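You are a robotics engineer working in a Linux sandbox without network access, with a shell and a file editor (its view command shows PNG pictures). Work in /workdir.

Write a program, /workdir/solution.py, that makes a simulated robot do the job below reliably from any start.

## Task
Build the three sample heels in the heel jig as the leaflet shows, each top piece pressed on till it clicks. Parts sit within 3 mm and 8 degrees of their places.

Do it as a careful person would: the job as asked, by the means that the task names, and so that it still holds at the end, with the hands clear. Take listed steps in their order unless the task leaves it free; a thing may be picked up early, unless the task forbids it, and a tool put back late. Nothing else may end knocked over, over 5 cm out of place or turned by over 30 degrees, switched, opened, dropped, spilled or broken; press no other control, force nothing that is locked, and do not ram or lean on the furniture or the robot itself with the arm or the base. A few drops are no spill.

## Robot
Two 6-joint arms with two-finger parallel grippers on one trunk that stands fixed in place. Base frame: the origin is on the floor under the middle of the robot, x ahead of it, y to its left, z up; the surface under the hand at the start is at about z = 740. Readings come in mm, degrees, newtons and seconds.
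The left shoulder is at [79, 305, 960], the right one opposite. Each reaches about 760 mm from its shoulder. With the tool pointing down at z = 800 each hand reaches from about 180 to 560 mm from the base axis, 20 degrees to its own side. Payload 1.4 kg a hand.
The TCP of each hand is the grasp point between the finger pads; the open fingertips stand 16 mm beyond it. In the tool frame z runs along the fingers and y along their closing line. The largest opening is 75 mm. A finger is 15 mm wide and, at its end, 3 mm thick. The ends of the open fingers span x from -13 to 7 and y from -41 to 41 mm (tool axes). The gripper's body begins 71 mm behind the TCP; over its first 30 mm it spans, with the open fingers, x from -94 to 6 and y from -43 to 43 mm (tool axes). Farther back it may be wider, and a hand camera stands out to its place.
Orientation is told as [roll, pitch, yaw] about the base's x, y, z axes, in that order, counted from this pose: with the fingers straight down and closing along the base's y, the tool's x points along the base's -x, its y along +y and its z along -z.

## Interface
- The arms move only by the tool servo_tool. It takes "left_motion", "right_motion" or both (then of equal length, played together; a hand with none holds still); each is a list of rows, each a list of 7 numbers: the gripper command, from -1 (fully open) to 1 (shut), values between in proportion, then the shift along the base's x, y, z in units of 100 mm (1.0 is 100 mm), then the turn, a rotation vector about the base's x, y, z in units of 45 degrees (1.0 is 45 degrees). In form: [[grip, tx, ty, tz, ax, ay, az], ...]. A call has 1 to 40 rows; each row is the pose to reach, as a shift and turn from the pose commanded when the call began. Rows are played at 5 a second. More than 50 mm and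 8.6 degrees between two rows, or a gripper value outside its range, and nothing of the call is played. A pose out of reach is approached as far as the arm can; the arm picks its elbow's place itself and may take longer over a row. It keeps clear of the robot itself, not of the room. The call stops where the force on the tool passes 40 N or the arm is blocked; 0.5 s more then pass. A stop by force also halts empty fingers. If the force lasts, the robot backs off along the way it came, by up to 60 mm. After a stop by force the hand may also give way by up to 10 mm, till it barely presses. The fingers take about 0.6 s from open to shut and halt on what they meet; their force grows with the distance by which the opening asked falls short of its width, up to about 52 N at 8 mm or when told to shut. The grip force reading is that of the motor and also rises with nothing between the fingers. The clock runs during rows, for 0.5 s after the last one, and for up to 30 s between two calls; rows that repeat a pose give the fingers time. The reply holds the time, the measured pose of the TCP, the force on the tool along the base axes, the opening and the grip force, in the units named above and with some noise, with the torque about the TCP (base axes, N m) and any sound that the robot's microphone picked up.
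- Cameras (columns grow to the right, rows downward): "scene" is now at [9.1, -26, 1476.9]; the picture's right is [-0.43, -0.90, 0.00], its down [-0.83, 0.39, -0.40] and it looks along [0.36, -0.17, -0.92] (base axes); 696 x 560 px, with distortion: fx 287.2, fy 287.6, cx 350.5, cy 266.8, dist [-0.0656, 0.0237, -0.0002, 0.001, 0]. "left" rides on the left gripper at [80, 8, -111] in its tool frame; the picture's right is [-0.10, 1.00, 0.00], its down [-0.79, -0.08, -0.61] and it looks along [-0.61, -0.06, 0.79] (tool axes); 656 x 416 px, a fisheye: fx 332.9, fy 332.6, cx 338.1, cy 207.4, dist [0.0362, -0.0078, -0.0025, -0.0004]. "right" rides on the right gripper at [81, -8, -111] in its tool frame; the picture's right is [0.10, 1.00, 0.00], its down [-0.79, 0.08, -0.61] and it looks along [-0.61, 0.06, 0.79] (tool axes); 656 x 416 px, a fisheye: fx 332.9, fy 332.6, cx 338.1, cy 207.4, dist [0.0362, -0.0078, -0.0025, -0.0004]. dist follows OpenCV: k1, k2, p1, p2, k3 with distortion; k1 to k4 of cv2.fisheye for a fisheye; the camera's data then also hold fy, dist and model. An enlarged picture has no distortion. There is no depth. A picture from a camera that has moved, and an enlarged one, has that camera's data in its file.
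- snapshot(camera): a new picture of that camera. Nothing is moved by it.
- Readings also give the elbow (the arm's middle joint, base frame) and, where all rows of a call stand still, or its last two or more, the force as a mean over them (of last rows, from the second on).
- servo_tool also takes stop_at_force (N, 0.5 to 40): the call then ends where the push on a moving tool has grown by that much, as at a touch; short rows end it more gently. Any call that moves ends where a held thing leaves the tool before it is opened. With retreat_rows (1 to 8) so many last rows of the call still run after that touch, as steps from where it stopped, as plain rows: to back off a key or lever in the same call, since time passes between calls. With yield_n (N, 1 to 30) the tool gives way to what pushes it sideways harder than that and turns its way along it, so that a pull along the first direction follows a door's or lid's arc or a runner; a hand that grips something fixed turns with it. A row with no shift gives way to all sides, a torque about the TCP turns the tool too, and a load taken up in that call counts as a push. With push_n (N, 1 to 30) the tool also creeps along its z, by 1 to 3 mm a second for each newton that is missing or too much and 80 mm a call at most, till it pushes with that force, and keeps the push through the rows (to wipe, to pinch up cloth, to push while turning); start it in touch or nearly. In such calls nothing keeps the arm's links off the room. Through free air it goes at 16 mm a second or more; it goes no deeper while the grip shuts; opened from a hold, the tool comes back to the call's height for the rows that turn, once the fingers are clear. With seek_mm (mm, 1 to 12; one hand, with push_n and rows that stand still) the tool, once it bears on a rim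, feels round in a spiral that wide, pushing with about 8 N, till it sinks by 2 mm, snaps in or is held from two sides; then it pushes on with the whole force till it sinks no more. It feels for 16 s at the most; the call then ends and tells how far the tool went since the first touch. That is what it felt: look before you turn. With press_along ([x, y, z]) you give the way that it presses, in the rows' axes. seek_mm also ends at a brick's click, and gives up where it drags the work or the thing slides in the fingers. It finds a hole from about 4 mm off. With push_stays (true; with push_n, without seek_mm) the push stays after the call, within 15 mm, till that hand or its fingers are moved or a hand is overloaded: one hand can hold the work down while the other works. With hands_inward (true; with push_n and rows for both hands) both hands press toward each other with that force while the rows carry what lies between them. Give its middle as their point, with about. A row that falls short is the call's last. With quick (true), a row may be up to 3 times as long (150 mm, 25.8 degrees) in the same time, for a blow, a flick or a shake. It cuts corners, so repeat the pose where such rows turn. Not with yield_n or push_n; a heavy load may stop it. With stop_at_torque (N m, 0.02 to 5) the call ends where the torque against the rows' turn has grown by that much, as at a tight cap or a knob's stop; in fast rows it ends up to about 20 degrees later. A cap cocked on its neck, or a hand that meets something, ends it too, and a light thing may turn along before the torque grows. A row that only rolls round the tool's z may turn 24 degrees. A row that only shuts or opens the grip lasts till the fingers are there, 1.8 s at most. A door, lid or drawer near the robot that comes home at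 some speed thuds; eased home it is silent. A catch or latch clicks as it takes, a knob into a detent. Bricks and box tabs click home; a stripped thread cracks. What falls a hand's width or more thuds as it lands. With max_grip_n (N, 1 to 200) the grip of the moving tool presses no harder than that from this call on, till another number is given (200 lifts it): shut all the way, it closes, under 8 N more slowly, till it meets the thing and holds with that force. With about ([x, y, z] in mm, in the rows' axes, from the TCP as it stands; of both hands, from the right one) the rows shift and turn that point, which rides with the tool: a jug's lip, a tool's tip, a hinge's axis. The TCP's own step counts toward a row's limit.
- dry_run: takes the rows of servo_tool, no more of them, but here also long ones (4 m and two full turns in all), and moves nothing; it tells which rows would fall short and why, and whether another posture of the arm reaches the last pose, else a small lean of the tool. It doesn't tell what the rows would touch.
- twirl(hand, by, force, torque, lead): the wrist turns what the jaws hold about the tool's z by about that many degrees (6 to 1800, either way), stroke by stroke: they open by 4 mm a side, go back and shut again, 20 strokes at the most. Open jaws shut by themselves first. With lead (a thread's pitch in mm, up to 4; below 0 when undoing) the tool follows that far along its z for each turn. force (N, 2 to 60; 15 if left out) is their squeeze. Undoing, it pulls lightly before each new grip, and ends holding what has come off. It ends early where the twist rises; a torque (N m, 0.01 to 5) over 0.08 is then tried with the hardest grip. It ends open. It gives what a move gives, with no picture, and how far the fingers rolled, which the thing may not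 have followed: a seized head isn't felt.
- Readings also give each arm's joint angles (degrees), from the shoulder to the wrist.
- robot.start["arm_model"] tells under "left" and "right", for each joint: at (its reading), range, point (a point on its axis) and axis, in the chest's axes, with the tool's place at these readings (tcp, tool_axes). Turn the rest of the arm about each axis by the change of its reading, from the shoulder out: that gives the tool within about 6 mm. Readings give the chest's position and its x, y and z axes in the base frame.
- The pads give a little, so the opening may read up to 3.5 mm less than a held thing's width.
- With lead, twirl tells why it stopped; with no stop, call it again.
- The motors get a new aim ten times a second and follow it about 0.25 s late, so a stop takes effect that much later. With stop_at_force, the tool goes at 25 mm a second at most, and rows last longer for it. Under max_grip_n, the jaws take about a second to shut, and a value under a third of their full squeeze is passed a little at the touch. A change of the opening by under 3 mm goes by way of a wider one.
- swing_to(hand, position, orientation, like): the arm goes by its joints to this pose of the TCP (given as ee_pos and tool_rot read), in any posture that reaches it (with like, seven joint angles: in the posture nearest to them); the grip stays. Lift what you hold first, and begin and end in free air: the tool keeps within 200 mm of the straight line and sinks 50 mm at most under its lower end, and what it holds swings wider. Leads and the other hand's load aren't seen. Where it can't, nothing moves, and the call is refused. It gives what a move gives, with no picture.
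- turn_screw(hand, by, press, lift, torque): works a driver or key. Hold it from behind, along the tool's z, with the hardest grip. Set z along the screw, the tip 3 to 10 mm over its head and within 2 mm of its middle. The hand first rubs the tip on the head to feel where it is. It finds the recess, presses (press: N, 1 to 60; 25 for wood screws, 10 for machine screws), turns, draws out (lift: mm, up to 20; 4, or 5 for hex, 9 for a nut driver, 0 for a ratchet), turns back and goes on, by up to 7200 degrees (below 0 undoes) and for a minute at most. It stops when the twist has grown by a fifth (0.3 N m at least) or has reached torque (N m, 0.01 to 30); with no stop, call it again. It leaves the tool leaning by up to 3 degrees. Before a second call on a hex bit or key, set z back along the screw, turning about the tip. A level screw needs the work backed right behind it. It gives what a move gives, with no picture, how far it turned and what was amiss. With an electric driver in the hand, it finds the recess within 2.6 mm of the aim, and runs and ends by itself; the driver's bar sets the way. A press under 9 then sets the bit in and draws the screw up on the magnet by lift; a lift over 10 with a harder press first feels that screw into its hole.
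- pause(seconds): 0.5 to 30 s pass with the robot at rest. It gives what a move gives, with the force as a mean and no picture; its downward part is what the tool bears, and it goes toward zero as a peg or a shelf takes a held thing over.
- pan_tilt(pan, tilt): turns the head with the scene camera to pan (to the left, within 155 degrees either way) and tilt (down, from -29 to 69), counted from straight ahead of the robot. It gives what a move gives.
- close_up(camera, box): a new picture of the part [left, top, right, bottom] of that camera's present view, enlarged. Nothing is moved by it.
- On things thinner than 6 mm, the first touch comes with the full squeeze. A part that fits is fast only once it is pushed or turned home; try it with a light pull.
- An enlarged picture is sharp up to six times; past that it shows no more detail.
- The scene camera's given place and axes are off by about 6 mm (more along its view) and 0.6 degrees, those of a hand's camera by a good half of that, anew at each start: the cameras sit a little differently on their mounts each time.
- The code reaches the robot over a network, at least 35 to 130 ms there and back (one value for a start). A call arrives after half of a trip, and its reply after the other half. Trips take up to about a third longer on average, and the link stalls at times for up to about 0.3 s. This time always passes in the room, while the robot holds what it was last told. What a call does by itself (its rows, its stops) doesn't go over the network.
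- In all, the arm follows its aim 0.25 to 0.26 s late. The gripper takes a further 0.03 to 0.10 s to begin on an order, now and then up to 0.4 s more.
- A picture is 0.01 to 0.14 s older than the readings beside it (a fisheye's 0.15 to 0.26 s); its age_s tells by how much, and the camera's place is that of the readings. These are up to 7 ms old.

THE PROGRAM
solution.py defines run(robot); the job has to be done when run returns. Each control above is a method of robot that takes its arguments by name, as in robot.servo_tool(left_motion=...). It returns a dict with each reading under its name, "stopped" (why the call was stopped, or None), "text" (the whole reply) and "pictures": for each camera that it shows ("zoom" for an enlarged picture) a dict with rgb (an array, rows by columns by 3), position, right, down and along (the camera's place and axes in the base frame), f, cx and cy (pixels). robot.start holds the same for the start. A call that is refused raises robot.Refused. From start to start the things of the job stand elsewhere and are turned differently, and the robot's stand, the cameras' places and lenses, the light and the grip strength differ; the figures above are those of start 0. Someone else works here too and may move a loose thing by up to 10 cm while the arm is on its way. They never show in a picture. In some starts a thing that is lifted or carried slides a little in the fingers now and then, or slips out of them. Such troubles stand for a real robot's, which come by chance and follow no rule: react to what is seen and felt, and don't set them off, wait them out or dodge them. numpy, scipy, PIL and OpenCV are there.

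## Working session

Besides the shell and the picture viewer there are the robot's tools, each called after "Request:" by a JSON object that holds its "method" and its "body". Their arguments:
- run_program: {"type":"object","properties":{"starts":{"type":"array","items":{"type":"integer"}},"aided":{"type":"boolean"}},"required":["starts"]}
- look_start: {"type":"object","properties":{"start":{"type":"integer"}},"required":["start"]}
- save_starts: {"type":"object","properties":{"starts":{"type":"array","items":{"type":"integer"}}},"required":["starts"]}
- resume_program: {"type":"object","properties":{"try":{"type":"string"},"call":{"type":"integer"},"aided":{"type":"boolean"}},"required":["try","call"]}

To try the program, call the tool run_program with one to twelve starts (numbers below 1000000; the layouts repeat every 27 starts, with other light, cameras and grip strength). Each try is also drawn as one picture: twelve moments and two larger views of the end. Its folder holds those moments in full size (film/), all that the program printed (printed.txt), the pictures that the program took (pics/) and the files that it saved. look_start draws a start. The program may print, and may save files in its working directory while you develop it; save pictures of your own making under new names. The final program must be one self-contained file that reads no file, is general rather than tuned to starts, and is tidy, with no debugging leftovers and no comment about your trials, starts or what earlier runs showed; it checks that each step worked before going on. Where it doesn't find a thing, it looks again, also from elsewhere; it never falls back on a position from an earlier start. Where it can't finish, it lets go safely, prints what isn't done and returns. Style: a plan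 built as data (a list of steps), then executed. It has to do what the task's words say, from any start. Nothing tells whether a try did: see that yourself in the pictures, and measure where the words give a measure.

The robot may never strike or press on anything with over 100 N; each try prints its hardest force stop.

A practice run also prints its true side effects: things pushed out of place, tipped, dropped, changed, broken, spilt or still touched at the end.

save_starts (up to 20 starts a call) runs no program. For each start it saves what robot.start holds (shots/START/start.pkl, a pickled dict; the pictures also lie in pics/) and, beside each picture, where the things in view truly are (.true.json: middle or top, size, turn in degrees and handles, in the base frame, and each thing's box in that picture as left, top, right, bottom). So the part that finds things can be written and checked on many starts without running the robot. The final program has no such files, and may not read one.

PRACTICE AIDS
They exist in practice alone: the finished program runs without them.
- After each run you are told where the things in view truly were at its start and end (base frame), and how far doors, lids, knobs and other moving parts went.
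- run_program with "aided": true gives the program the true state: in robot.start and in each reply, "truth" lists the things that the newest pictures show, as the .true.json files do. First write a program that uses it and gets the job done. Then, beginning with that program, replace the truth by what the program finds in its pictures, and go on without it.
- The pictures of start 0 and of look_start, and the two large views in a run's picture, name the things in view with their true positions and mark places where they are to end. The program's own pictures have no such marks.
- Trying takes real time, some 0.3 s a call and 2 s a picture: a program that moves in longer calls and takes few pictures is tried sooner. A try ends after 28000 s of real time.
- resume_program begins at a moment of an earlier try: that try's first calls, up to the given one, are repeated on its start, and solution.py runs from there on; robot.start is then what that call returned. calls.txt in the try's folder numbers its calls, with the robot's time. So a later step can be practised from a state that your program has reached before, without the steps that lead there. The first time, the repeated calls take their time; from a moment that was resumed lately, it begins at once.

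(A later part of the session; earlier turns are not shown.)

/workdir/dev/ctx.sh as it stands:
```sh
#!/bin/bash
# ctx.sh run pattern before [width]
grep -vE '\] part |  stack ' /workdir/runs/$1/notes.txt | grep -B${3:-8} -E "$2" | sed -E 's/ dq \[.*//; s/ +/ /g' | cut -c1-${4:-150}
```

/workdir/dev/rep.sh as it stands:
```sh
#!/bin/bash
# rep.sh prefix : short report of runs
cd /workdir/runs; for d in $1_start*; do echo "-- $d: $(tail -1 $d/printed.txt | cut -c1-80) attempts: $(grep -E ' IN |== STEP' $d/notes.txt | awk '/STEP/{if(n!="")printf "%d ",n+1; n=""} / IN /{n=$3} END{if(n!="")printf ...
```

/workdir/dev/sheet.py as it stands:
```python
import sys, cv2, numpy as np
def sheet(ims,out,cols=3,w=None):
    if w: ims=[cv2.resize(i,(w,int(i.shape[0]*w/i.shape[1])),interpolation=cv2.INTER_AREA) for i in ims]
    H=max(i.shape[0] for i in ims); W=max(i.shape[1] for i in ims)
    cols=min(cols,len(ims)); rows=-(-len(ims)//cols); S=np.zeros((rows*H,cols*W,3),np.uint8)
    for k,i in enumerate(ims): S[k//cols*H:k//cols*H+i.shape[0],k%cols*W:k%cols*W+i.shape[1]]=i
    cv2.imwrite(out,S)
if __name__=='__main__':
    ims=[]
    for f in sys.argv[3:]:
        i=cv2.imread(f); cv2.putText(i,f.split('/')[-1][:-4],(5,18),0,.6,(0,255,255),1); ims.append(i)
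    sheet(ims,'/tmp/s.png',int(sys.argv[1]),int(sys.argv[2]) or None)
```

Request:
{"method": "run_program", "body": {"starts": [0,4,1,9,13,17]}}

```text
start 0: the program ran to its end; ended at 957 s after 522 calls; force stops 0; side effects: none; picture: runs/024_start0/film.png
truly, at the start (base frame, mm): low heel seat middle [531.0, 195.0, 758.0], turned 51.0 degrees; large lift middle [631.0, 140.0, 744.0], turned 71.0 degrees; middling lift middle [439.0, 197.0, 744.0], turned -88.0 degrees; medium heel seat middle [541.0, -383.0, 762.0], turned -55.0 degrees; large lift middle [369.0, -203.0, 744.0], turned 147.0 degrees; middling lift middle [304.0, 116.0, 744.0], turned -118.0 degrees; small lift middle [383.0, 0.0, 744.0], turned -119.0 degrees; high heel seat middle [639.0, -245.0, 766.0], turned 31.0 degrees; large lift middle [390.0, -95.0, 744.0], turned -26.0 degrees; middling lift middle [418.0, -529.0, 744.0], turned 153.0 degrees; small lift middle [352.0, -365.0, 744.0], turned 44.0 degrees; tiny lift middle [615.0, -110.0, 744.0], turned -4.0 degrees; top piece middle [703.0, -410.0, 744.0], turned -44.0 degrees; top piece middle [686.0, -76.0, 744.0], turned -23.0 degrees; top piece middle [547.0, 85.0, 744.0], turned 113.0 degrees
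truly, at the end (base frame, mm): low heel seat middle [524.0, -5.0, 766.0], turned -91.0 degrees; large lift middle [523.0, -176.0, 767.0], turned -90.0 degrees; middling lift middle [522.0, -5.0, 775.0], turned -90.0 degrees; medium heel seat middle [523.0, -90.0, 770.0], turned -90.0 degrees; large lift middle [523.0, -90.0, 767.0], turned -90.0 degrees; middling lift middle [522.0, -175.0, 775.0], turned -90.0 degrees; small lift middle [521.0, -90.0, 783.0], turned -90.0 degrees; high heel seat middle [523.0, -175.0, 774.0], turned -90.0 degrees; large lift middle [522.0, -5.0, 767.0], turned -90.0 degrees; middling lift middle [522.0, -90.0, 775.0], turned -90.0 degrees; small lift middle [521.0, -175.0, 783.0], turned -90.0 degrees; tiny lift middle [520.0, -175.0, 791.0], turned -90.0 degrees; top piece middle [521.0, -5.0, 784.0], turned -90.0 degrees; top piece middle [520.0, -90.0, 792.0], turned -90.0 degrees; top piece middle [519.0, -175.0, 800.0], turned -90.0 degrees
Trouble: the middling lift is not where it was.
The three heels are built.

start 4: the program ran to its end; ended at 999 s after 555 calls; force stops 0; side effects: none; picture: runs/024_start4/film.png
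truly, at the start (base frame, mm): low heel seat middle [390.0, 447.0, 758.0], turned 156.0 degrees; large lift middle [384.0, -77.0, 744.0], turned -163.0 degrees; middling lift middle [546.0, 158.0, 744.0], turned 156.0 degrees; medium heel seat middle [567.0, -509.0, 762.0], turned 130.0 degrees; large lift middle [550.0, -363.0, 744.0], turned 73.0 degrees; middling lift middle [635.0, 190.0, 744.0], turned -41.0 degrees; small lift middle [403.0, 77.0, 744.0], turned -54.0 degrees; high heel seat middle [643.0, -142.0, 766.0], turned 93.0 degrees; large lift middle [305.0, 156.0, 744.0], turned -59.0 degrees; middling lift middle [749.0, -304.0, 744.0], turned -147.0 degrees; small lift middle [566.0, -255.0, 744.0], turned -167.0 degrees; tiny lift middle [466.0, 268.0, 744.0], turned -172.0 degrees; top piece middle [371.0, -356.0, 744.0], turned 129.0 degrees; top piece middle [430.0, -257.0, 744.0], turned -48.0 degrees; top piece middle [371.0, 294.0, 744.0], turned 121.0 degrees
truly, at the end (base frame, mm): low heel seat middle [524.0, 45.0, 766.0], turned -90.0 degrees; large lift middle [523.0, 45.0, 767.0], turned -90.0 degrees; middling lift middle [522.0, 45.0, 775.0], turned -90.0 degrees; medium heel seat middle [523.0, -40.0, 770.0], turned -90.0 degrees; large lift middle [523.0, -125.0, 767.0], turned -91.0 degrees; middling lift middle [521.0, -40.0, 775.0], turned -90.0 degrees; small lift middle [520.0, -40.0, 783.0], turned -90.0 degrees; high heel seat middle [523.0, -125.0, 774.0], turned -91.0 degrees; large lift middle [522.0, -40.0, 767.0], turned -90.0 degrees; middling lift middle [522.0, -125.0, 775.0], turned -91.0 degrees; small lift middle [521.0, -125.0, 783.0], turned -91.0 degrees; tiny lift middle [520.0, -125.0, 791.0],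 turned -91.0 degrees; top piece middle [521.0, 45.0, 784.0], turned -89.0 degrees; top piece middle [519.0, -40.0, 792.0], turned -89.0 degrees; top piece middle [519.0, -125.0, 800.0], turned -91.0 degrees
Trouble: the low heel seat is not where it was.
The three heels are built.

start 1: the program ran to its end; ended at 841 s after 471 calls; force stops 0; side effects: none; picture: runs/024_start1/film.png
truly, at the start (base frame, mm): low heel seat middle [634.0, 84.0, 758.0], turned -7.0 degrees; large lift middle [647.0, 538.0, 744.0], turned -56.0 degrees; middling lift middle [627.0, 300.0, 744.0], turned -5.0 degrees; medium heel seat middle [369.0, 221.0, 762.0], turned -157.0 degrees; large lift middle [535.0, -107.0, 744.0], turned 134.0 degrees; middling lift middle [652.0, 394.0, 744.0], turned -113.0 degrees; small lift middle [435.0, 319.0, 744.0], turned -46.0 degrees; high heel seat middle [302.0, -178.0, 766.0], turned -5.0 degrees; large lift middle [342.0, 322.0, 744.0], turned 115.0 degrees; middling lift middle [525.0, -245.0, 744.0], turned -37.0 degrees; small lift middle [623.0, -10.0, 744.0], turned 8.0 degrees; tiny lift middle [405.0, 496.0, 744.0], turned 137.0 degrees; top piece middle [420.0, -96.0, 744.0], turned -96.0 degrees; top piece middle [369.0, 10.0, 744.0], turned 12.0 degrees; top piece middle [395.0, 121.0, 744.0], turned -46.0 degrees
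truly, at the end (base frame, mm): low heel seat middle [522.0, 195.0, 766.0], turned -90.0 degrees; large lift middle [521.0, 194.0, 767.0], turned -89.0 degrees; middling lift middle [522.0, 25.0, 775.0], turned -90.0 degrees; medium heel seat middle [523.0, 111.0, 770.0], turned -89.0 degrees; large lift middle [522.0, 25.0, 767.0], turned -90.0 degrees; middling lift middle [521.0, 195.0, 775.0], turned -90.0 degrees; small lift middle [521.0, 111.0, 783.0], turned -88.0 degrees; high heel seat middle [523.0, 25.0, 774.0], turned -90.0 degrees; large lift middle [522.0, 111.0, 767.0], turned -89.0 degrees; middling lift middle [522.0, 111.0, 775.0], turned -89.0 degrees; small lift middle [521.0, 26.0, 783.0], turned -90.0 degrees; tiny lift middle [520.0, 25.0, 791.0], turned -90.0 degrees; top piece middle [520.0, 195.0, 784.0], turned -90.0 degrees; top piece middle [520.0, 111.0, 792.0], turned -89.0 degrees; top piece middle [519.0, 25.0, 800.0], turned -90.0 degrees
Trouble: the fingers did not get down to the large lift.
Trouble: the tiny lift is not where it was.
The three heels are built.

start 9: the program ran to its end; ended at 46 s after 22 calls; force stops 0; side effects: none; picture: runs/024_start9/film.png
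truly, at the start (base frame, mm): low heel seat middle [421.0, 108.0, 758.0], turned -168.0 degrees; large lift middle [719.0, 187.0, 744.0], turned -68.0 degrees; middling lift middle [332.0, 303.0, 744.0], turned -19.0 degrees; medium heel seat middle [346.0, -107.0, 762.0], turned -140.0 degrees; large lift middle [643.0, -89.0, 744.0], turned 79.0 degrees; middling lift middle [329.0, 208.0, 744.0], turned 127.0 degrees; small lift middle [618.0, 276.0, 744.0], turned 152.0 degrees; high heel seat middle [531.0, -606.0, 766.0], turned -165.0 degrees; large lift middle [330.0, 119.0, 744.0], turned -115.0 degrees; middling lift middle [462.0, -512.0, 744.0], turned -79.0 degrees; small lift middle [570.0, -475.0, 744.0], turned 131.0 degrees; tiny lift middle [597.0, 364.0, 744.0], turned -89.0 degrees; top piece middle [472.0, -346.0, 744.0], turned -20.0 degrees; top piece middle [629.0, -270.0, 744.0], turned 130.0 degrees; top piece middle [545.0, 170.0, 744.0], turned -112.0 degrees
truly, at the end (base frame, mm): low heel seat middle [421.0, 108.0, 758.0], turned -168.0 degrees; large lift middle [719.0, 187.0, 744.0], turned -68.0 degrees; middling lift middle [332.0, 303.0, 744.0], turned -19.0 degrees; medium heel seat middle [346.0, -107.0, 762.0], turned -140.0 degrees; large lift middle [643.0, -89.0, 744.0], turned 79.0 degrees; middling lift middle [329.0, 208.0, 744.0], turned 127.0 degrees; small lift middle [618.0, 276.0, 744.0], turned 152.0 degrees; high heel seat middle [531.0, -606.0, 766.0], turned -165.0 degrees; large lift middle [330.0, 119.0, 744.0], turned -115.0 degrees; middling lift middle [462.0, -512.0, 744.0], turned -79.0 degrees; small lift middle [570.0, -475.0, 744.0], turned 131.0 degrees; tiny lift middle [597.0, 364.0, 744.0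], turned -89.0 degrees; top piece middle [472.0, -346.0, 744.0], turned -20.0 degrees; top piece middle [629.0, -270.0, 744.0], turned 130.0 degrees; top piece middle [545.0, 170.0, 744.0], turned -112.0 degrees; leaflet middle [827.0, -137.0, 873.0], turned -91.0 degrees
Trouble: the large lift is not where it was.
Trouble: the right arm does not reach so far.
Trouble: the right arm does not reach so far.
Trouble: the right arm does not reach so far.
Trouble: the right arm does not reach so far.
Trouble: the right arm does not reach so far.
Trouble: the right arm does not reach so far.
Trouble: the right arm does not reach so far.
Trouble: the right arm does not reach so far.
Trouble: the right arm does not reach so far.
Not done: the low heel seat of the LOW heel.
Not done: the medium heel seat of the MEDIUM heel.
Not done: the high heel seat of the HIGH heel.
Not done: the large lift of the LOW heel.
Not done: the large lift of the MEDIUM heel.
Not done: the large lift of the HIGH heel.
Not done: the middling lift of the LOW heel.
Not done: the middling lift of the MEDIUM heel.
Not done: the middling lift of the HIGH heel.
Not done: the small lift of the MEDIUM heel.
Not done: the small lift of the HIGH heel.
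Not done: the tiny lift of the HIGH heel.
Not done: the black top piece of the LOW heel.
Not done: the grey top piece of the MEDIUM heel.
Not done: the orange top piece of the HIGH heel.

start 13: the program ran to its end; ended at 1056 s after 593 calls; force stops 0; side effects: none; picture: runs/024_start13/film.png
truly, at the start (base frame, mm): low heel seat middle [342.0, 110.0, 758.0], turned -42.0 degrees; large lift middle [529.0, 289.0, 744.0], turned 39.0 degrees; middling lift middle [403.0, 298.0, 744.0], turned 66.0 degrees; medium heel seat middle [288.0, -160.0, 762.0], turned 35.0 degrees; large lift middle [507.0, -343.0, 744.0], turned 98.0 degrees; middling lift middle [703.0, 361.0, 744.0], turned 54.0 degrees; small lift middle [316.0, -13.0, 744.0], turned 20.0 degrees; high heel seat middle [385.0, -287.0, 766.0], turned 42.0 degrees; large lift middle [495.0, -238.0, 744.0], turned 51.0 degrees; middling lift middle [499.0, -498.0, 744.0], turned 155.0 degrees; small lift middle [406.0, -51.0, 744.0], turned 70.0 degrees; tiny lift middle [332.0, 201.0, 744.0], turned -45.0 degrees; top piece middle [591.0, -290.0, 744.0], turned 114.0 degrees; top piece middle [644.0, -167.0, 744.0], turned -48.0 degrees; top piece middle [608.0, 64.0, 744.0], turned -69.0 degrees
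truly, at the end (base frame, mm): low heel seat middle [523.0, 45.0, 766.0], turned -90.0 degrees; large lift middle [522.0, -126.0, 767.0], turned -90.0 degrees; middling lift middle [522.0, -40.0, 775.0], turned -90.0 degrees; medium heel seat middle [523.0, -40.0, 770.0], turned -90.0 degrees; large lift middle [522.0, 45.0, 767.0], turned -90.0 degrees; middling lift middle [522.0, -126.0, 775.0], turned -90.0 degrees; small lift middle [521.0, -41.0, 783.0], turned -89.0 degrees; high heel seat middle [523.0, -126.0, 774.0], turned -90.0 degrees; large lift middle [523.0, -40.0, 767.0], turned -90.0 degrees; middling lift middle [521.0, 46.0, 775.0], turned -90.0 degrees; small lift middle [521.0, -126.0, 783.0], turned -90.0 degrees; tiny lift middle [520.0, -126.0, 791.0], turned -91.0 degrees; top piece middle [520.0, 45.0, 784.0], turned -91.0 degrees; top piece middle [520.0, -40.0, 792.0], turned -89.0 degrees; top piece middle [608.0, 64.0, 744.0], turned -69.0 degrees
Trouble: the high heel seat did not go in.
Trouble: the middling lift is not where it was.
Trouble: the orange top piece is not where it was.
Trouble: the orange top piece is not where it was.
Trouble: the orange top piece is not where it was.
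Trouble: the left arm does not reach so far.
Trouble: the orange top piece is not where it was.
Not done: the orange top piece of the HIGH heel.

start 17: the program ran to its end; ended at 932 s after 499 calls; force stops 0; side effects: none; picture: runs/024_start17/film.png
truly, at the start (base frame, mm): low heel seat middle [385.0, 99.0, 758.0], turned -116.0 degrees; large lift middle [534.0, 313.0, 744.0], turned -22.0 degrees; middling lift middle [481.0, 230.0, 744.0], turned 5.0 degrees; medium heel seat middle [566.0, -383.0, 762.0], turned 78.0 degrees; large lift middle [677.0, -61.0, 744.0], turned -29.0 degrees; middling lift middle [335.0, 419.0, 744.0], turned 92.0 degrees; small lift middle [545.0, 429.0, 744.0], turned 102.0 degrees; high heel seat middle [376.0, -122.0, 766.0], turned 7.0 degrees; large lift middle [364.0, -19.0, 744.0], turned 61.0 degrees; middling lift middle [421.0, -332.0, 744.0], turned 21.0 degrees; small lift middle [645.0, -269.0, 744.0], turned 14.0 degrees; tiny lift middle [324.0, 193.0, 744.0], turned 146.0 degrees; top piece middle [475.0, -192.0, 744.0], turned -32.0 degrees; top piece middle [629.0, -157.0, 744.0], turned 118.0 degrees; top piece middle [640.0, 46.0, 744.0], turned 62.0 degrees
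truly, at the end (base frame, mm): low heel seat middle [523.0, 95.0, 766.0], turned -90.0 degrees; large lift middle [522.0, 95.0, 767.0], turned -90.0 degrees; middling lift middle [521.0, 95.0, 775.0], turned -91.0 degrees; medium heel seat middle [523.0, 10.0, 770.0], turned -90.0 degrees; large lift middle [522.0, -75.0, 767.0], turned -90.0 degrees; middling lift middle [522.0, -75.0, 775.0], turned -90.0 degrees; small lift middle [521.0, 10.0, 783.0], turned -90.0 degrees; high heel seat middle [523.0, -75.0, 774.0], turned -90.0 degrees; large lift middle [522.0, 11.0, 767.0], turned -90.0 degrees; middling lift middle [522.0, 11.0, 775.0], turned -90.0 degrees; small lift middle [520.0, -76.0, 783.0], turned -91.0 degrees; tiny lift middle [519.0, -76.0, 791.0], turned -91.0 degrees; top piece middle [520.0, 95.0, 784.0], turned -90.0 degrees; top piece middle [520.0, 10.0, 792.0], turned -90.0 degrees; top piece middle [519.0, -75.0, 800.0], turned -90.0 degrees
The three heels are built.
```

```bash
cd /workdir/dev; ./rep.sh 024
```

```text
-- 024_start0: The three heels are built. attempts: 1 1 1 1 3 1 2 1 1 1 1 1 2 1 1
[87] !! TROUBLE the middling lift is not where it was
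[125] == STEP HOOK cap LOW black top piece right 34.38 50.00 [ 701.03 -411.19] [ 646.84 -401.79] 65.03 t 705.10
[138] == STEP HOOK cap MEDIUM grey top piece right -125.54 50.00 [686.45 -77.04] [ 639.6 -105.85] 105.43 t 772.20
[141] == STEP HOOK cap MEDIUM grey top piece right -139.12 35.00 [648.11 -95.43] [ 619.77 -105.28] 79.76 t 795.60
-- 024_start1: The three heels are built. attempts: 3 2 2 1 1 2 1 1 1 2 1 1 1 1 3
[60] !! TROUBLE the fingers did not get down to the large lift
[125] !! TROUBLE the tiny lift is not where it was
-- 024_start13: Not done: the orange top piece of the HIGH heel. attempts: 1 1 12 2 2 2 1 1 1 1 2 1 2 2 3 
[49] !! TROUBLE the high heel seat did not go in
[107] !! TROUBLE the middling lift is not where it was
[120] == STEP HOOK thread HIGH middling lift left -50.03 50.00 [703.1 348.46] [648.26 344.33] 65.03 t 563.00
[188] !! TROUBLE the orange top piece is not where it was
[190] !! TROUBLE the orange top piece is not where it was
[192] !! TROUBLE the orange top piece is not where it was
[194] LIMIT -16.00 [-23.99 83.67 0. 70.84 9.47 -17.63] 4 8
[194] !! TROUBLE the left arm does not reach so far
[196] !! TROUBLE the orange top piece is not where it was
-- 024_start17: The three heels are built. attempts: 2 2 1 2 1 1 2 1 1 1 1 1 3 4 1
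[56] == STEP HOOK thread HIGH large lift right -130.69 50.00 [682.97 -71.38] [631.34 -90.33] 71.70 t 283.90
-- 024_start4: The three heels are built. attempts: 1 1 4 2 1 1 3 2 2 2 2 2 1 3 2
[11] !! TROUBLE the low heel seat is not where it was
[100] == STEP HOOK thread HIGH middling lift right 171.45 60.00 [ 760.1 -297.43] [ 709.93 -319.99] 88.64 t 545.40
[109] == STEP HOOK thread HIGH middling lift right -34.58 50.00 [ 716.77 -311.79] [ 661.78 -310.8 ] 65.92 t 572.30
-- 024_start9: Not done: the orange top piece of the HIGH heel. attempts: 
[10] LIMIT -1.40 [ 23.21 78.56 14.6 56.42 -21.08 28.07] 4 7
[11] !! TROUBLE the large lift is not where it was
[11] LIMIT -16.00 [ 23.04 83.24 0. 68.94 -20.99 27.73] 3 31
[11] LIMIT -16.00 [ 23.04 83.24 0. 68.94 -20.99 27.73] 3 21
[11] !! TROUBLE the right arm does not reach so far
[11] LIMIT -16.00 [ 23.04 83.24 0. 68.94 -20.99 27.73] 3 31
[11] LIMIT -16.00 [ 23.04 83.24 0. 68.94 -20.99 27.73] 3 21
[11] !! TROUBLE the right arm does not reach so far
[11] LIMIT -16.00 [ 23.04 83.24 0. 68.94 -20.99 27.73] 3 31
[11] LIMIT -16.00 [ 23.04 83.24 0. 68.94 -20.99 27.73] 3 21
[11] !! TROUBLE the right arm does not reach so far
[11] LIMIT -16.00 [ 23.04 83.24 0. 68.94 -20.99 27.73] 3 31
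[11] LIMIT -16.00 [ 23.04 83.24 0. 68.94 -20.99 27.73] 3 21
[11] !! TROUBLE the right arm does not reach so far
[11] LIMIT -16.00 [ 23.04 83.24 0. 68.94 -20.99 27.73] 3 31
[11] LIMIT -16.00 [ 23.04 83.24 0. 68.94 -20.99 27.73] 3 21
[11] !! TROUBLE the right arm does not reach so far
[11] LIMIT -16.00 [ 23.04 83.24 0. 68.94 -20.99 27.73] 3 31
[11] LIMIT -16.00 [ 23.04 83.24 0. 68.94 -20.99 27.73] 3 21
[11] !! TROUBLE the right arm does not reach so far
[11] LIMIT -16.00 [ 23.04 83.24 0. 68.94 -20.99 27.73] 3 31
[11] LIMIT -16.00 [ 23.04 83.24 0. 68.94 -20.99 27.73] 3 21
[11] !! TROUBLE the right arm does not reach so far
[11] LIMIT -16.00 [ 23.04 83.24 0. 68.94 -20.99 27.73] 3 31
[11] LIMIT -16.00 [ 23.04 83.24 0. 68.94 -20.99 27.73] 3 21
[11] !! TROUBLE the right arm does not reach so far
[11] LIMIT -16.00 [ 23.04 83.24 0. 68.94 -20.99 27.73] 3 31
[11] LIMIT -16.00 [ 23.04 83.24 0. 68.94 -20.99 27.73] 3 21
[11] !! TROUBLE the right arm does not reach so far
[11] LIMIT -16.00 [ 23.04 83.24 0. 68.94 -20.99 27.73] 3 31
[11] LIMIT -16.00 [ 23.04 83.24 0. 68.94 -20.99 27.73] 3 21
[11] LIMIT -16.00 [ 23.04 83.24 0. 68.94 -20.99 27.73] 3 31
[11] LIMIT -16.00 [ 23.04 83.24 0. 68.94 -20.99 27.73] 3 21
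[11] LIMIT -16.00 [ 23.04 83.24 0. 68.94 -20.99 27.73] 3 31
[11] LIMIT -16.00 [ 23.04 83.24 0. 68.94 -20.99 27.73] 3 21
```

```bash
cd /workdir/runs; python3 ../dev/sheet.py 3 426 024_start9/fit010.jpg 024_start9/fit011.jpg 024_start13/fit187.jpg 024_start13/fit188.jpg 024_start13/fit190.jpg 024_start13/fit045.jpg; cd ../dev; ./ctx.sh 024_start9 'not where' 7 200;  ./ctx.sh 024_start13 '\[188\] !!' 5 200; grep -E ' IN |TIPS' ../runs/024_start13/notes.txt | sed -n '/^\[[34][0-9]\]/p' | sed -E 's/ +/ /g' | cut -c1-100;  ./ctx.sh 024_start1 'did not get' 8 170
```

```text
[3] jig [509. -98.58] 0.05 1.00
[9] == STEP fetch None large lift right 180.00 40.00 [641.16 -98.81] [ 340. -555.] 48.51 t 10.80
[9] move [-0.36 2.15 -0.93] [0.4 0.43 0.05] F [-2.2 -1.2 1.7] sur [-0.06 -0.4 0.76 -0.7 -0.45 -0.34]
[10] sight large lift [-14.03 -2.31 11.12 -0.1 -4.16 0.42 -0.17] 1.00 143
[10] LIMIT -1.40 [ 23.21 78.56 14.6 56.42 -21.08 28.07] 4 7
[10] move [ -7.81 -4.78 -22.61] [-1.21 2.67 0.18] F [ 8. 3.6 -1.3] sur [ 0.13 -3.51 2.91 -2.21 -0.1 0.33]
[11] sight large lift [-1.02 -6.11 -1.43 -0.29 0.17 -0.13 -0.4 ] 0.34 124
[11] !! TROUBLE the large lift is not where it was
[187] pocket MEDIUM [-0.32 0.19 -0.36 0.02 0.16 -0.04 0.15 -0.16 -0.47 0.52] 0.86 357
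[187] CHECK [-0.45 -0. -0. -0.12 -0.89 -0.4 ] 0.89 91
[187] == STEP cap HIGH orange top piece right 0.00 45.00 [605.02 56.87] False 29.76 t 973.90
[187] move [ 1.77 -0.28 2.81] [ 0.4 -0.34 0.08] F [0.8 1.2 2. ] sur [ 0.19 0.31 -0.19 0.41 -0.28 0.11]
[188] sight orange top piece [-22.05 -4.9 0.03 -3.28 -2.61 -0.54 0.6 ] 0.65 87
[188] !! TROUBLE the orange top piece is not where it was
[31] IN 0 [-0.14 -0.83 -2.24] [-0.29 0.11 0.04] wish [0. 0.]
[32] IN 0 [-0.19 -0.85 -2.42] [-0.37 0.09 0.17] wish [0. 0.]
[33] IN 1 [ 0.16 -0.58 -2.33] [-0.43 -0.23 0.37] wish [0. 0.]
[34] IN 1 [ 0.14 -0.58 -2.42] [-0.53 -0.25 0.55] wish [0. 0.]
[35] IN 2 [ 0.21 -0.22 -2.22] [-0.4 -0.31 0.71] wish [0. 0.25]
[36] IN 2 [ 0.16 -0.24 -2.3 ] [-0.43 -0.37 0.86] wish [0. 0.25]
[37] IN 3 [-2.73 -0.47 -0.57] [-0.37 0.32 1. ] wish [-0.5 0.25]
[38] IN 4 [-5.1 -1.56 -0.65] [-0.53 0.72 1.12] wish [-0.5 0.25]
[39] IN 5 [ 2.39 1.27 -0.43] [-0.04 -0.57 1.4 ] wish [-0.5 0.25]
[40] IN 6 [-0.1 -0.16 -2.28] [-0.3 -0.14 1.54] wish [-0.5 0.25]
[41] IN 6 [-0.08 -0.2 -2.32] [-0.4 -0.12 1.59] wish [-0.5 0.25]
[42] IN 7 [-2.73 -0.89 -0.44] [-0.37 0.12 1.67] wish [-0.75 0.25]
[43] IN 8 [-0.58 -0.38 -2.21] [-0.23 -0.59 2. ] wish [-0.75 0.25]
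[44] IN 8 [-0.57 -0.41 -2.35] [-0.35 -0.8 1.85] wish [-0.75 0.25]
[45] IN 9 [ 2.72 -0.65 -0.96] [-0.48 -1.54 1.86] wish [1. 0.25]
[46] IN 10 [ 0.42 -0.36 -2.34] [-0.25 -1.29 2.11] wish [1. 0.25]
[47] IN 10 [-0.04 -0.44 -2.36] [-0.28 -1.71 2.17] wish [1. 0.25]
[48] IN 11 [ 0.01 -0.29 -2.19] [-0.24 -2.14 2.26] wish [1. 0.25]
[49] IN 11 [ 0.18 -0.35 -2.28] [-0.18 -2.46 2.41] wish [1. 0.25]
[58] move [ 1.14 4.46 -1.11] [0.18 0.49 0.09] F [-4. -1.3 0.7] sur [-0.33 -1.1 1.77 -1.01 -0.25 -0.33]
[59] sight large lift [-10.18 1.11 2.87 0.19 -0.32 0.07 -0.03] 1.00 137
[59] move [ 0.24 -1.27 -2.04] [-0.01 -0.04 -0.23] F [-8.8 -3.1 1.8] sur [ 0.13 -0.08 -0.34 0.47 0.06 0. ]
[60] sight large lift [ 0.8 2.54 3.65 0.06 -0.47 0.03 -0.17] 0.99 137
[60] move [ 0.52 -0.19 3.88] [ 0.1 -0.29 0.03] F [-2.2 -0.7 2.5] sur [ 0. 0.6 -0. -0.04 -0.01 0. ]
[60] move [0.33 0.04 3.7 ] [ 0.03 -0.14 -0. ] F [-6.2 -2.9 2.4] sur [ 0. 0.45 0. -0.31 0.02 0. ]
[60] move [ 0.63 -0.26 3.8 ] [ 0.03 -0.15 -0.01] F [0.6 1.3 3.1] sur [ 0. 0.42 0. -0.37 -0. 0. ]
[60] DOWN [ 0.66 -0.26 3.81]
[60] !! TROUBLE the fingers did not get down to the large lift
```

View /tmp/s.png

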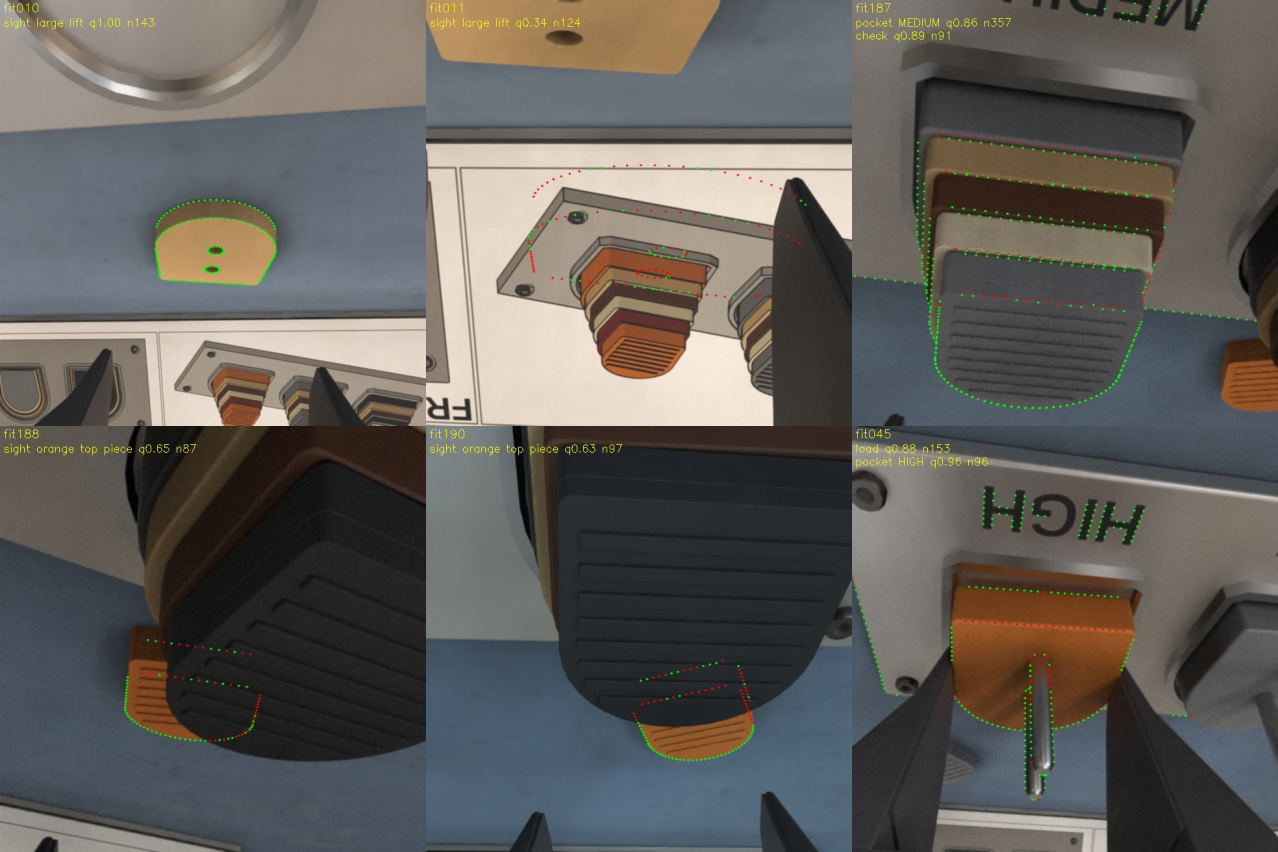

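```bash
cd /workdir/runs; for d in 024_start*; do awk '/== STEP/{s=($0~/STEP +seat/ && $0~/False/)} s&&/TIPS/{printf "\nT%s ",$3} s&&/ IN /{gsub(/[\[\]]/," "); printf "(%s %s %s) ",$4,$5,$6} s&&/HOME/{gsub(/[\[\]]/," "); printf "H%s ",$5} s&&/CHECK/{gsub(/[\[\]]/," "); printf "C%s ",$5}' $d/notes.txt | cut -c1-200; done; echo; for d in 024_start*; do awk '/== STEP/{s=($0~/STEP +thread/ && $0~/False/)} s&&/TIPS/{printf "%s ",$3}' $d/notes.txt; echo -n "| ";  awk '/== STEP/{s=($0~/STEP +cap/ && $0~/False/)} s&&/TIPS/{printf "%s ",$3}' $d/notes.txt; echo; done; cat 024_start*/notes.txt | grep DOWN | sed -E 's/[][]/ /g' | awk '{printf "%s ", $5}'
```

```text
T5.82 (0.18 -0.19 -5.18) C-0.01 
T7.72 (-0.44 0.23 -3.37) C-0.03 
T4.40 (-0.14 -0.64 -4.64) C-0.14 

T8.83 (4.1 -1.43 0.41) (-2.7 -0.6 -0.85) (-0.81 -0.3 -1.93) (-1.12 0.03 -4.12) C0.17 
T4.45 (1.31 -1.14 -0.32) (0.12 -0.36 -2.24) (0.94 -0.11 -5.69) C0.33 
T4.87 (1.94 0.3 -2.31) (0.42 -1.24 -3.1) C0.08 

T4.32 (-0.5 -0.71 -1.95) (-2.21 -0.02 -4.37) C-0.06 
T4.03 (-0.19 -0.17 -3.89) C-0.7 
T2.32 (-0.14 -0.83 -2.24) (-0.19 -0.85 -2.42) (0.16 -0.58 -2.33) (0.14 -0.58 -2.42) (0.21 -0.22 -2.22) (0.16 -0.24 -2.3) (-2.73 -0.47 -0.57) (-5.1 -1.56 -0.65) (2.39 1.27 -0.43) (-0.1 -0.16 -2.28) (-0
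T3.94 (3.45 1.07 -0.32) (-0.39 -0.07 -3.47) C0.02 

T5.51 (1.88 0.04 -0.4) (-0.74 0.33 -3.31) C0.96 
T7.37 (3.38 1.26 0.35) (-0.62 0.21 -3.62) C-0.09 
T4.57 (-0.17 -0.09 -3.11) C-0.12 

T4.34 (-0.52 -0.51 -1.04) (-2.09 0.32 -4.34) C-0.03 
T6.15 (0.79 0.33 -4.84) C-0.1 
T5.45 (2.26 -0.08 -0.14) (-4.32 -2.5 0.15) (3.17 0.34 -0.42) (0.62 -0.2 -4.51) C-0.15 

1.11 1.22 1.40 1.12 1.08 1.12 0.94 1.04 1.05 | 1.09 1.08 0.30 
1.25 1.29 1.35 2.03 1.79 1.45 1.04 1.19 1.47 | 1.14 0.94 0.88 
1.33 1.48 1.45 1.37 1.70 1.55 1.51 1.31 1.33 | 0.77 0.28 
1.17 1.15 1.53 1.14 1.17 1.17 1.06 1.06 0.95 | 1.07 0.92 1.51 
2.27 1.06 1.19 1.46 1.00 1.07 0.96 1.15 0.89 | 0.83 0.84 0.51 
| 
0.16 -1.29 -0.36 0.27 -1.58 0.05 0.86 0.22 -0.49 -0.01 0.86 0.32 0.02 -0.57 -0.34 0.31 0.66 0.18 0.8 0.85 -0.1 0.97 -0.49 -4.25 0.47 -0.46 -2.65 0.4 0.23 -0.01 3.81 2.15 1.07 -0.06 0.82 -0.3 0.93 -0.13 -0.96 0.82 -0.01 0.12 0.74 0.42 0.1 -1.33 -0.51 0.8 -2.12 -3.31 0.93 1.02 0.63 0.97 1.37 0.47 0.17 0.34 0.41 1.05 0.55 0.96 0.47 0.58 1.03 0.31 0.45 0.78 -0.81 0.41 -1.43 -0.16 -0.93 0.32 0.62 0.37 1.07 0.12 -0.03 0.35 -0.05 -0.13 0.4 0.53 -0.53 -0.26 0.33 0.19 1.08 -0.18 0.02 0.53 -1.61 -2.3 0.67 -1.83 -1.74 0.54 0.7 -0.19 0.48 0.54 -0.41 -0.32 1.77 0.4 -0.52 0.21 0.46 0.44 -0.05 0.45 0.05 0.44 0.26 -0.26 0.58 
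```

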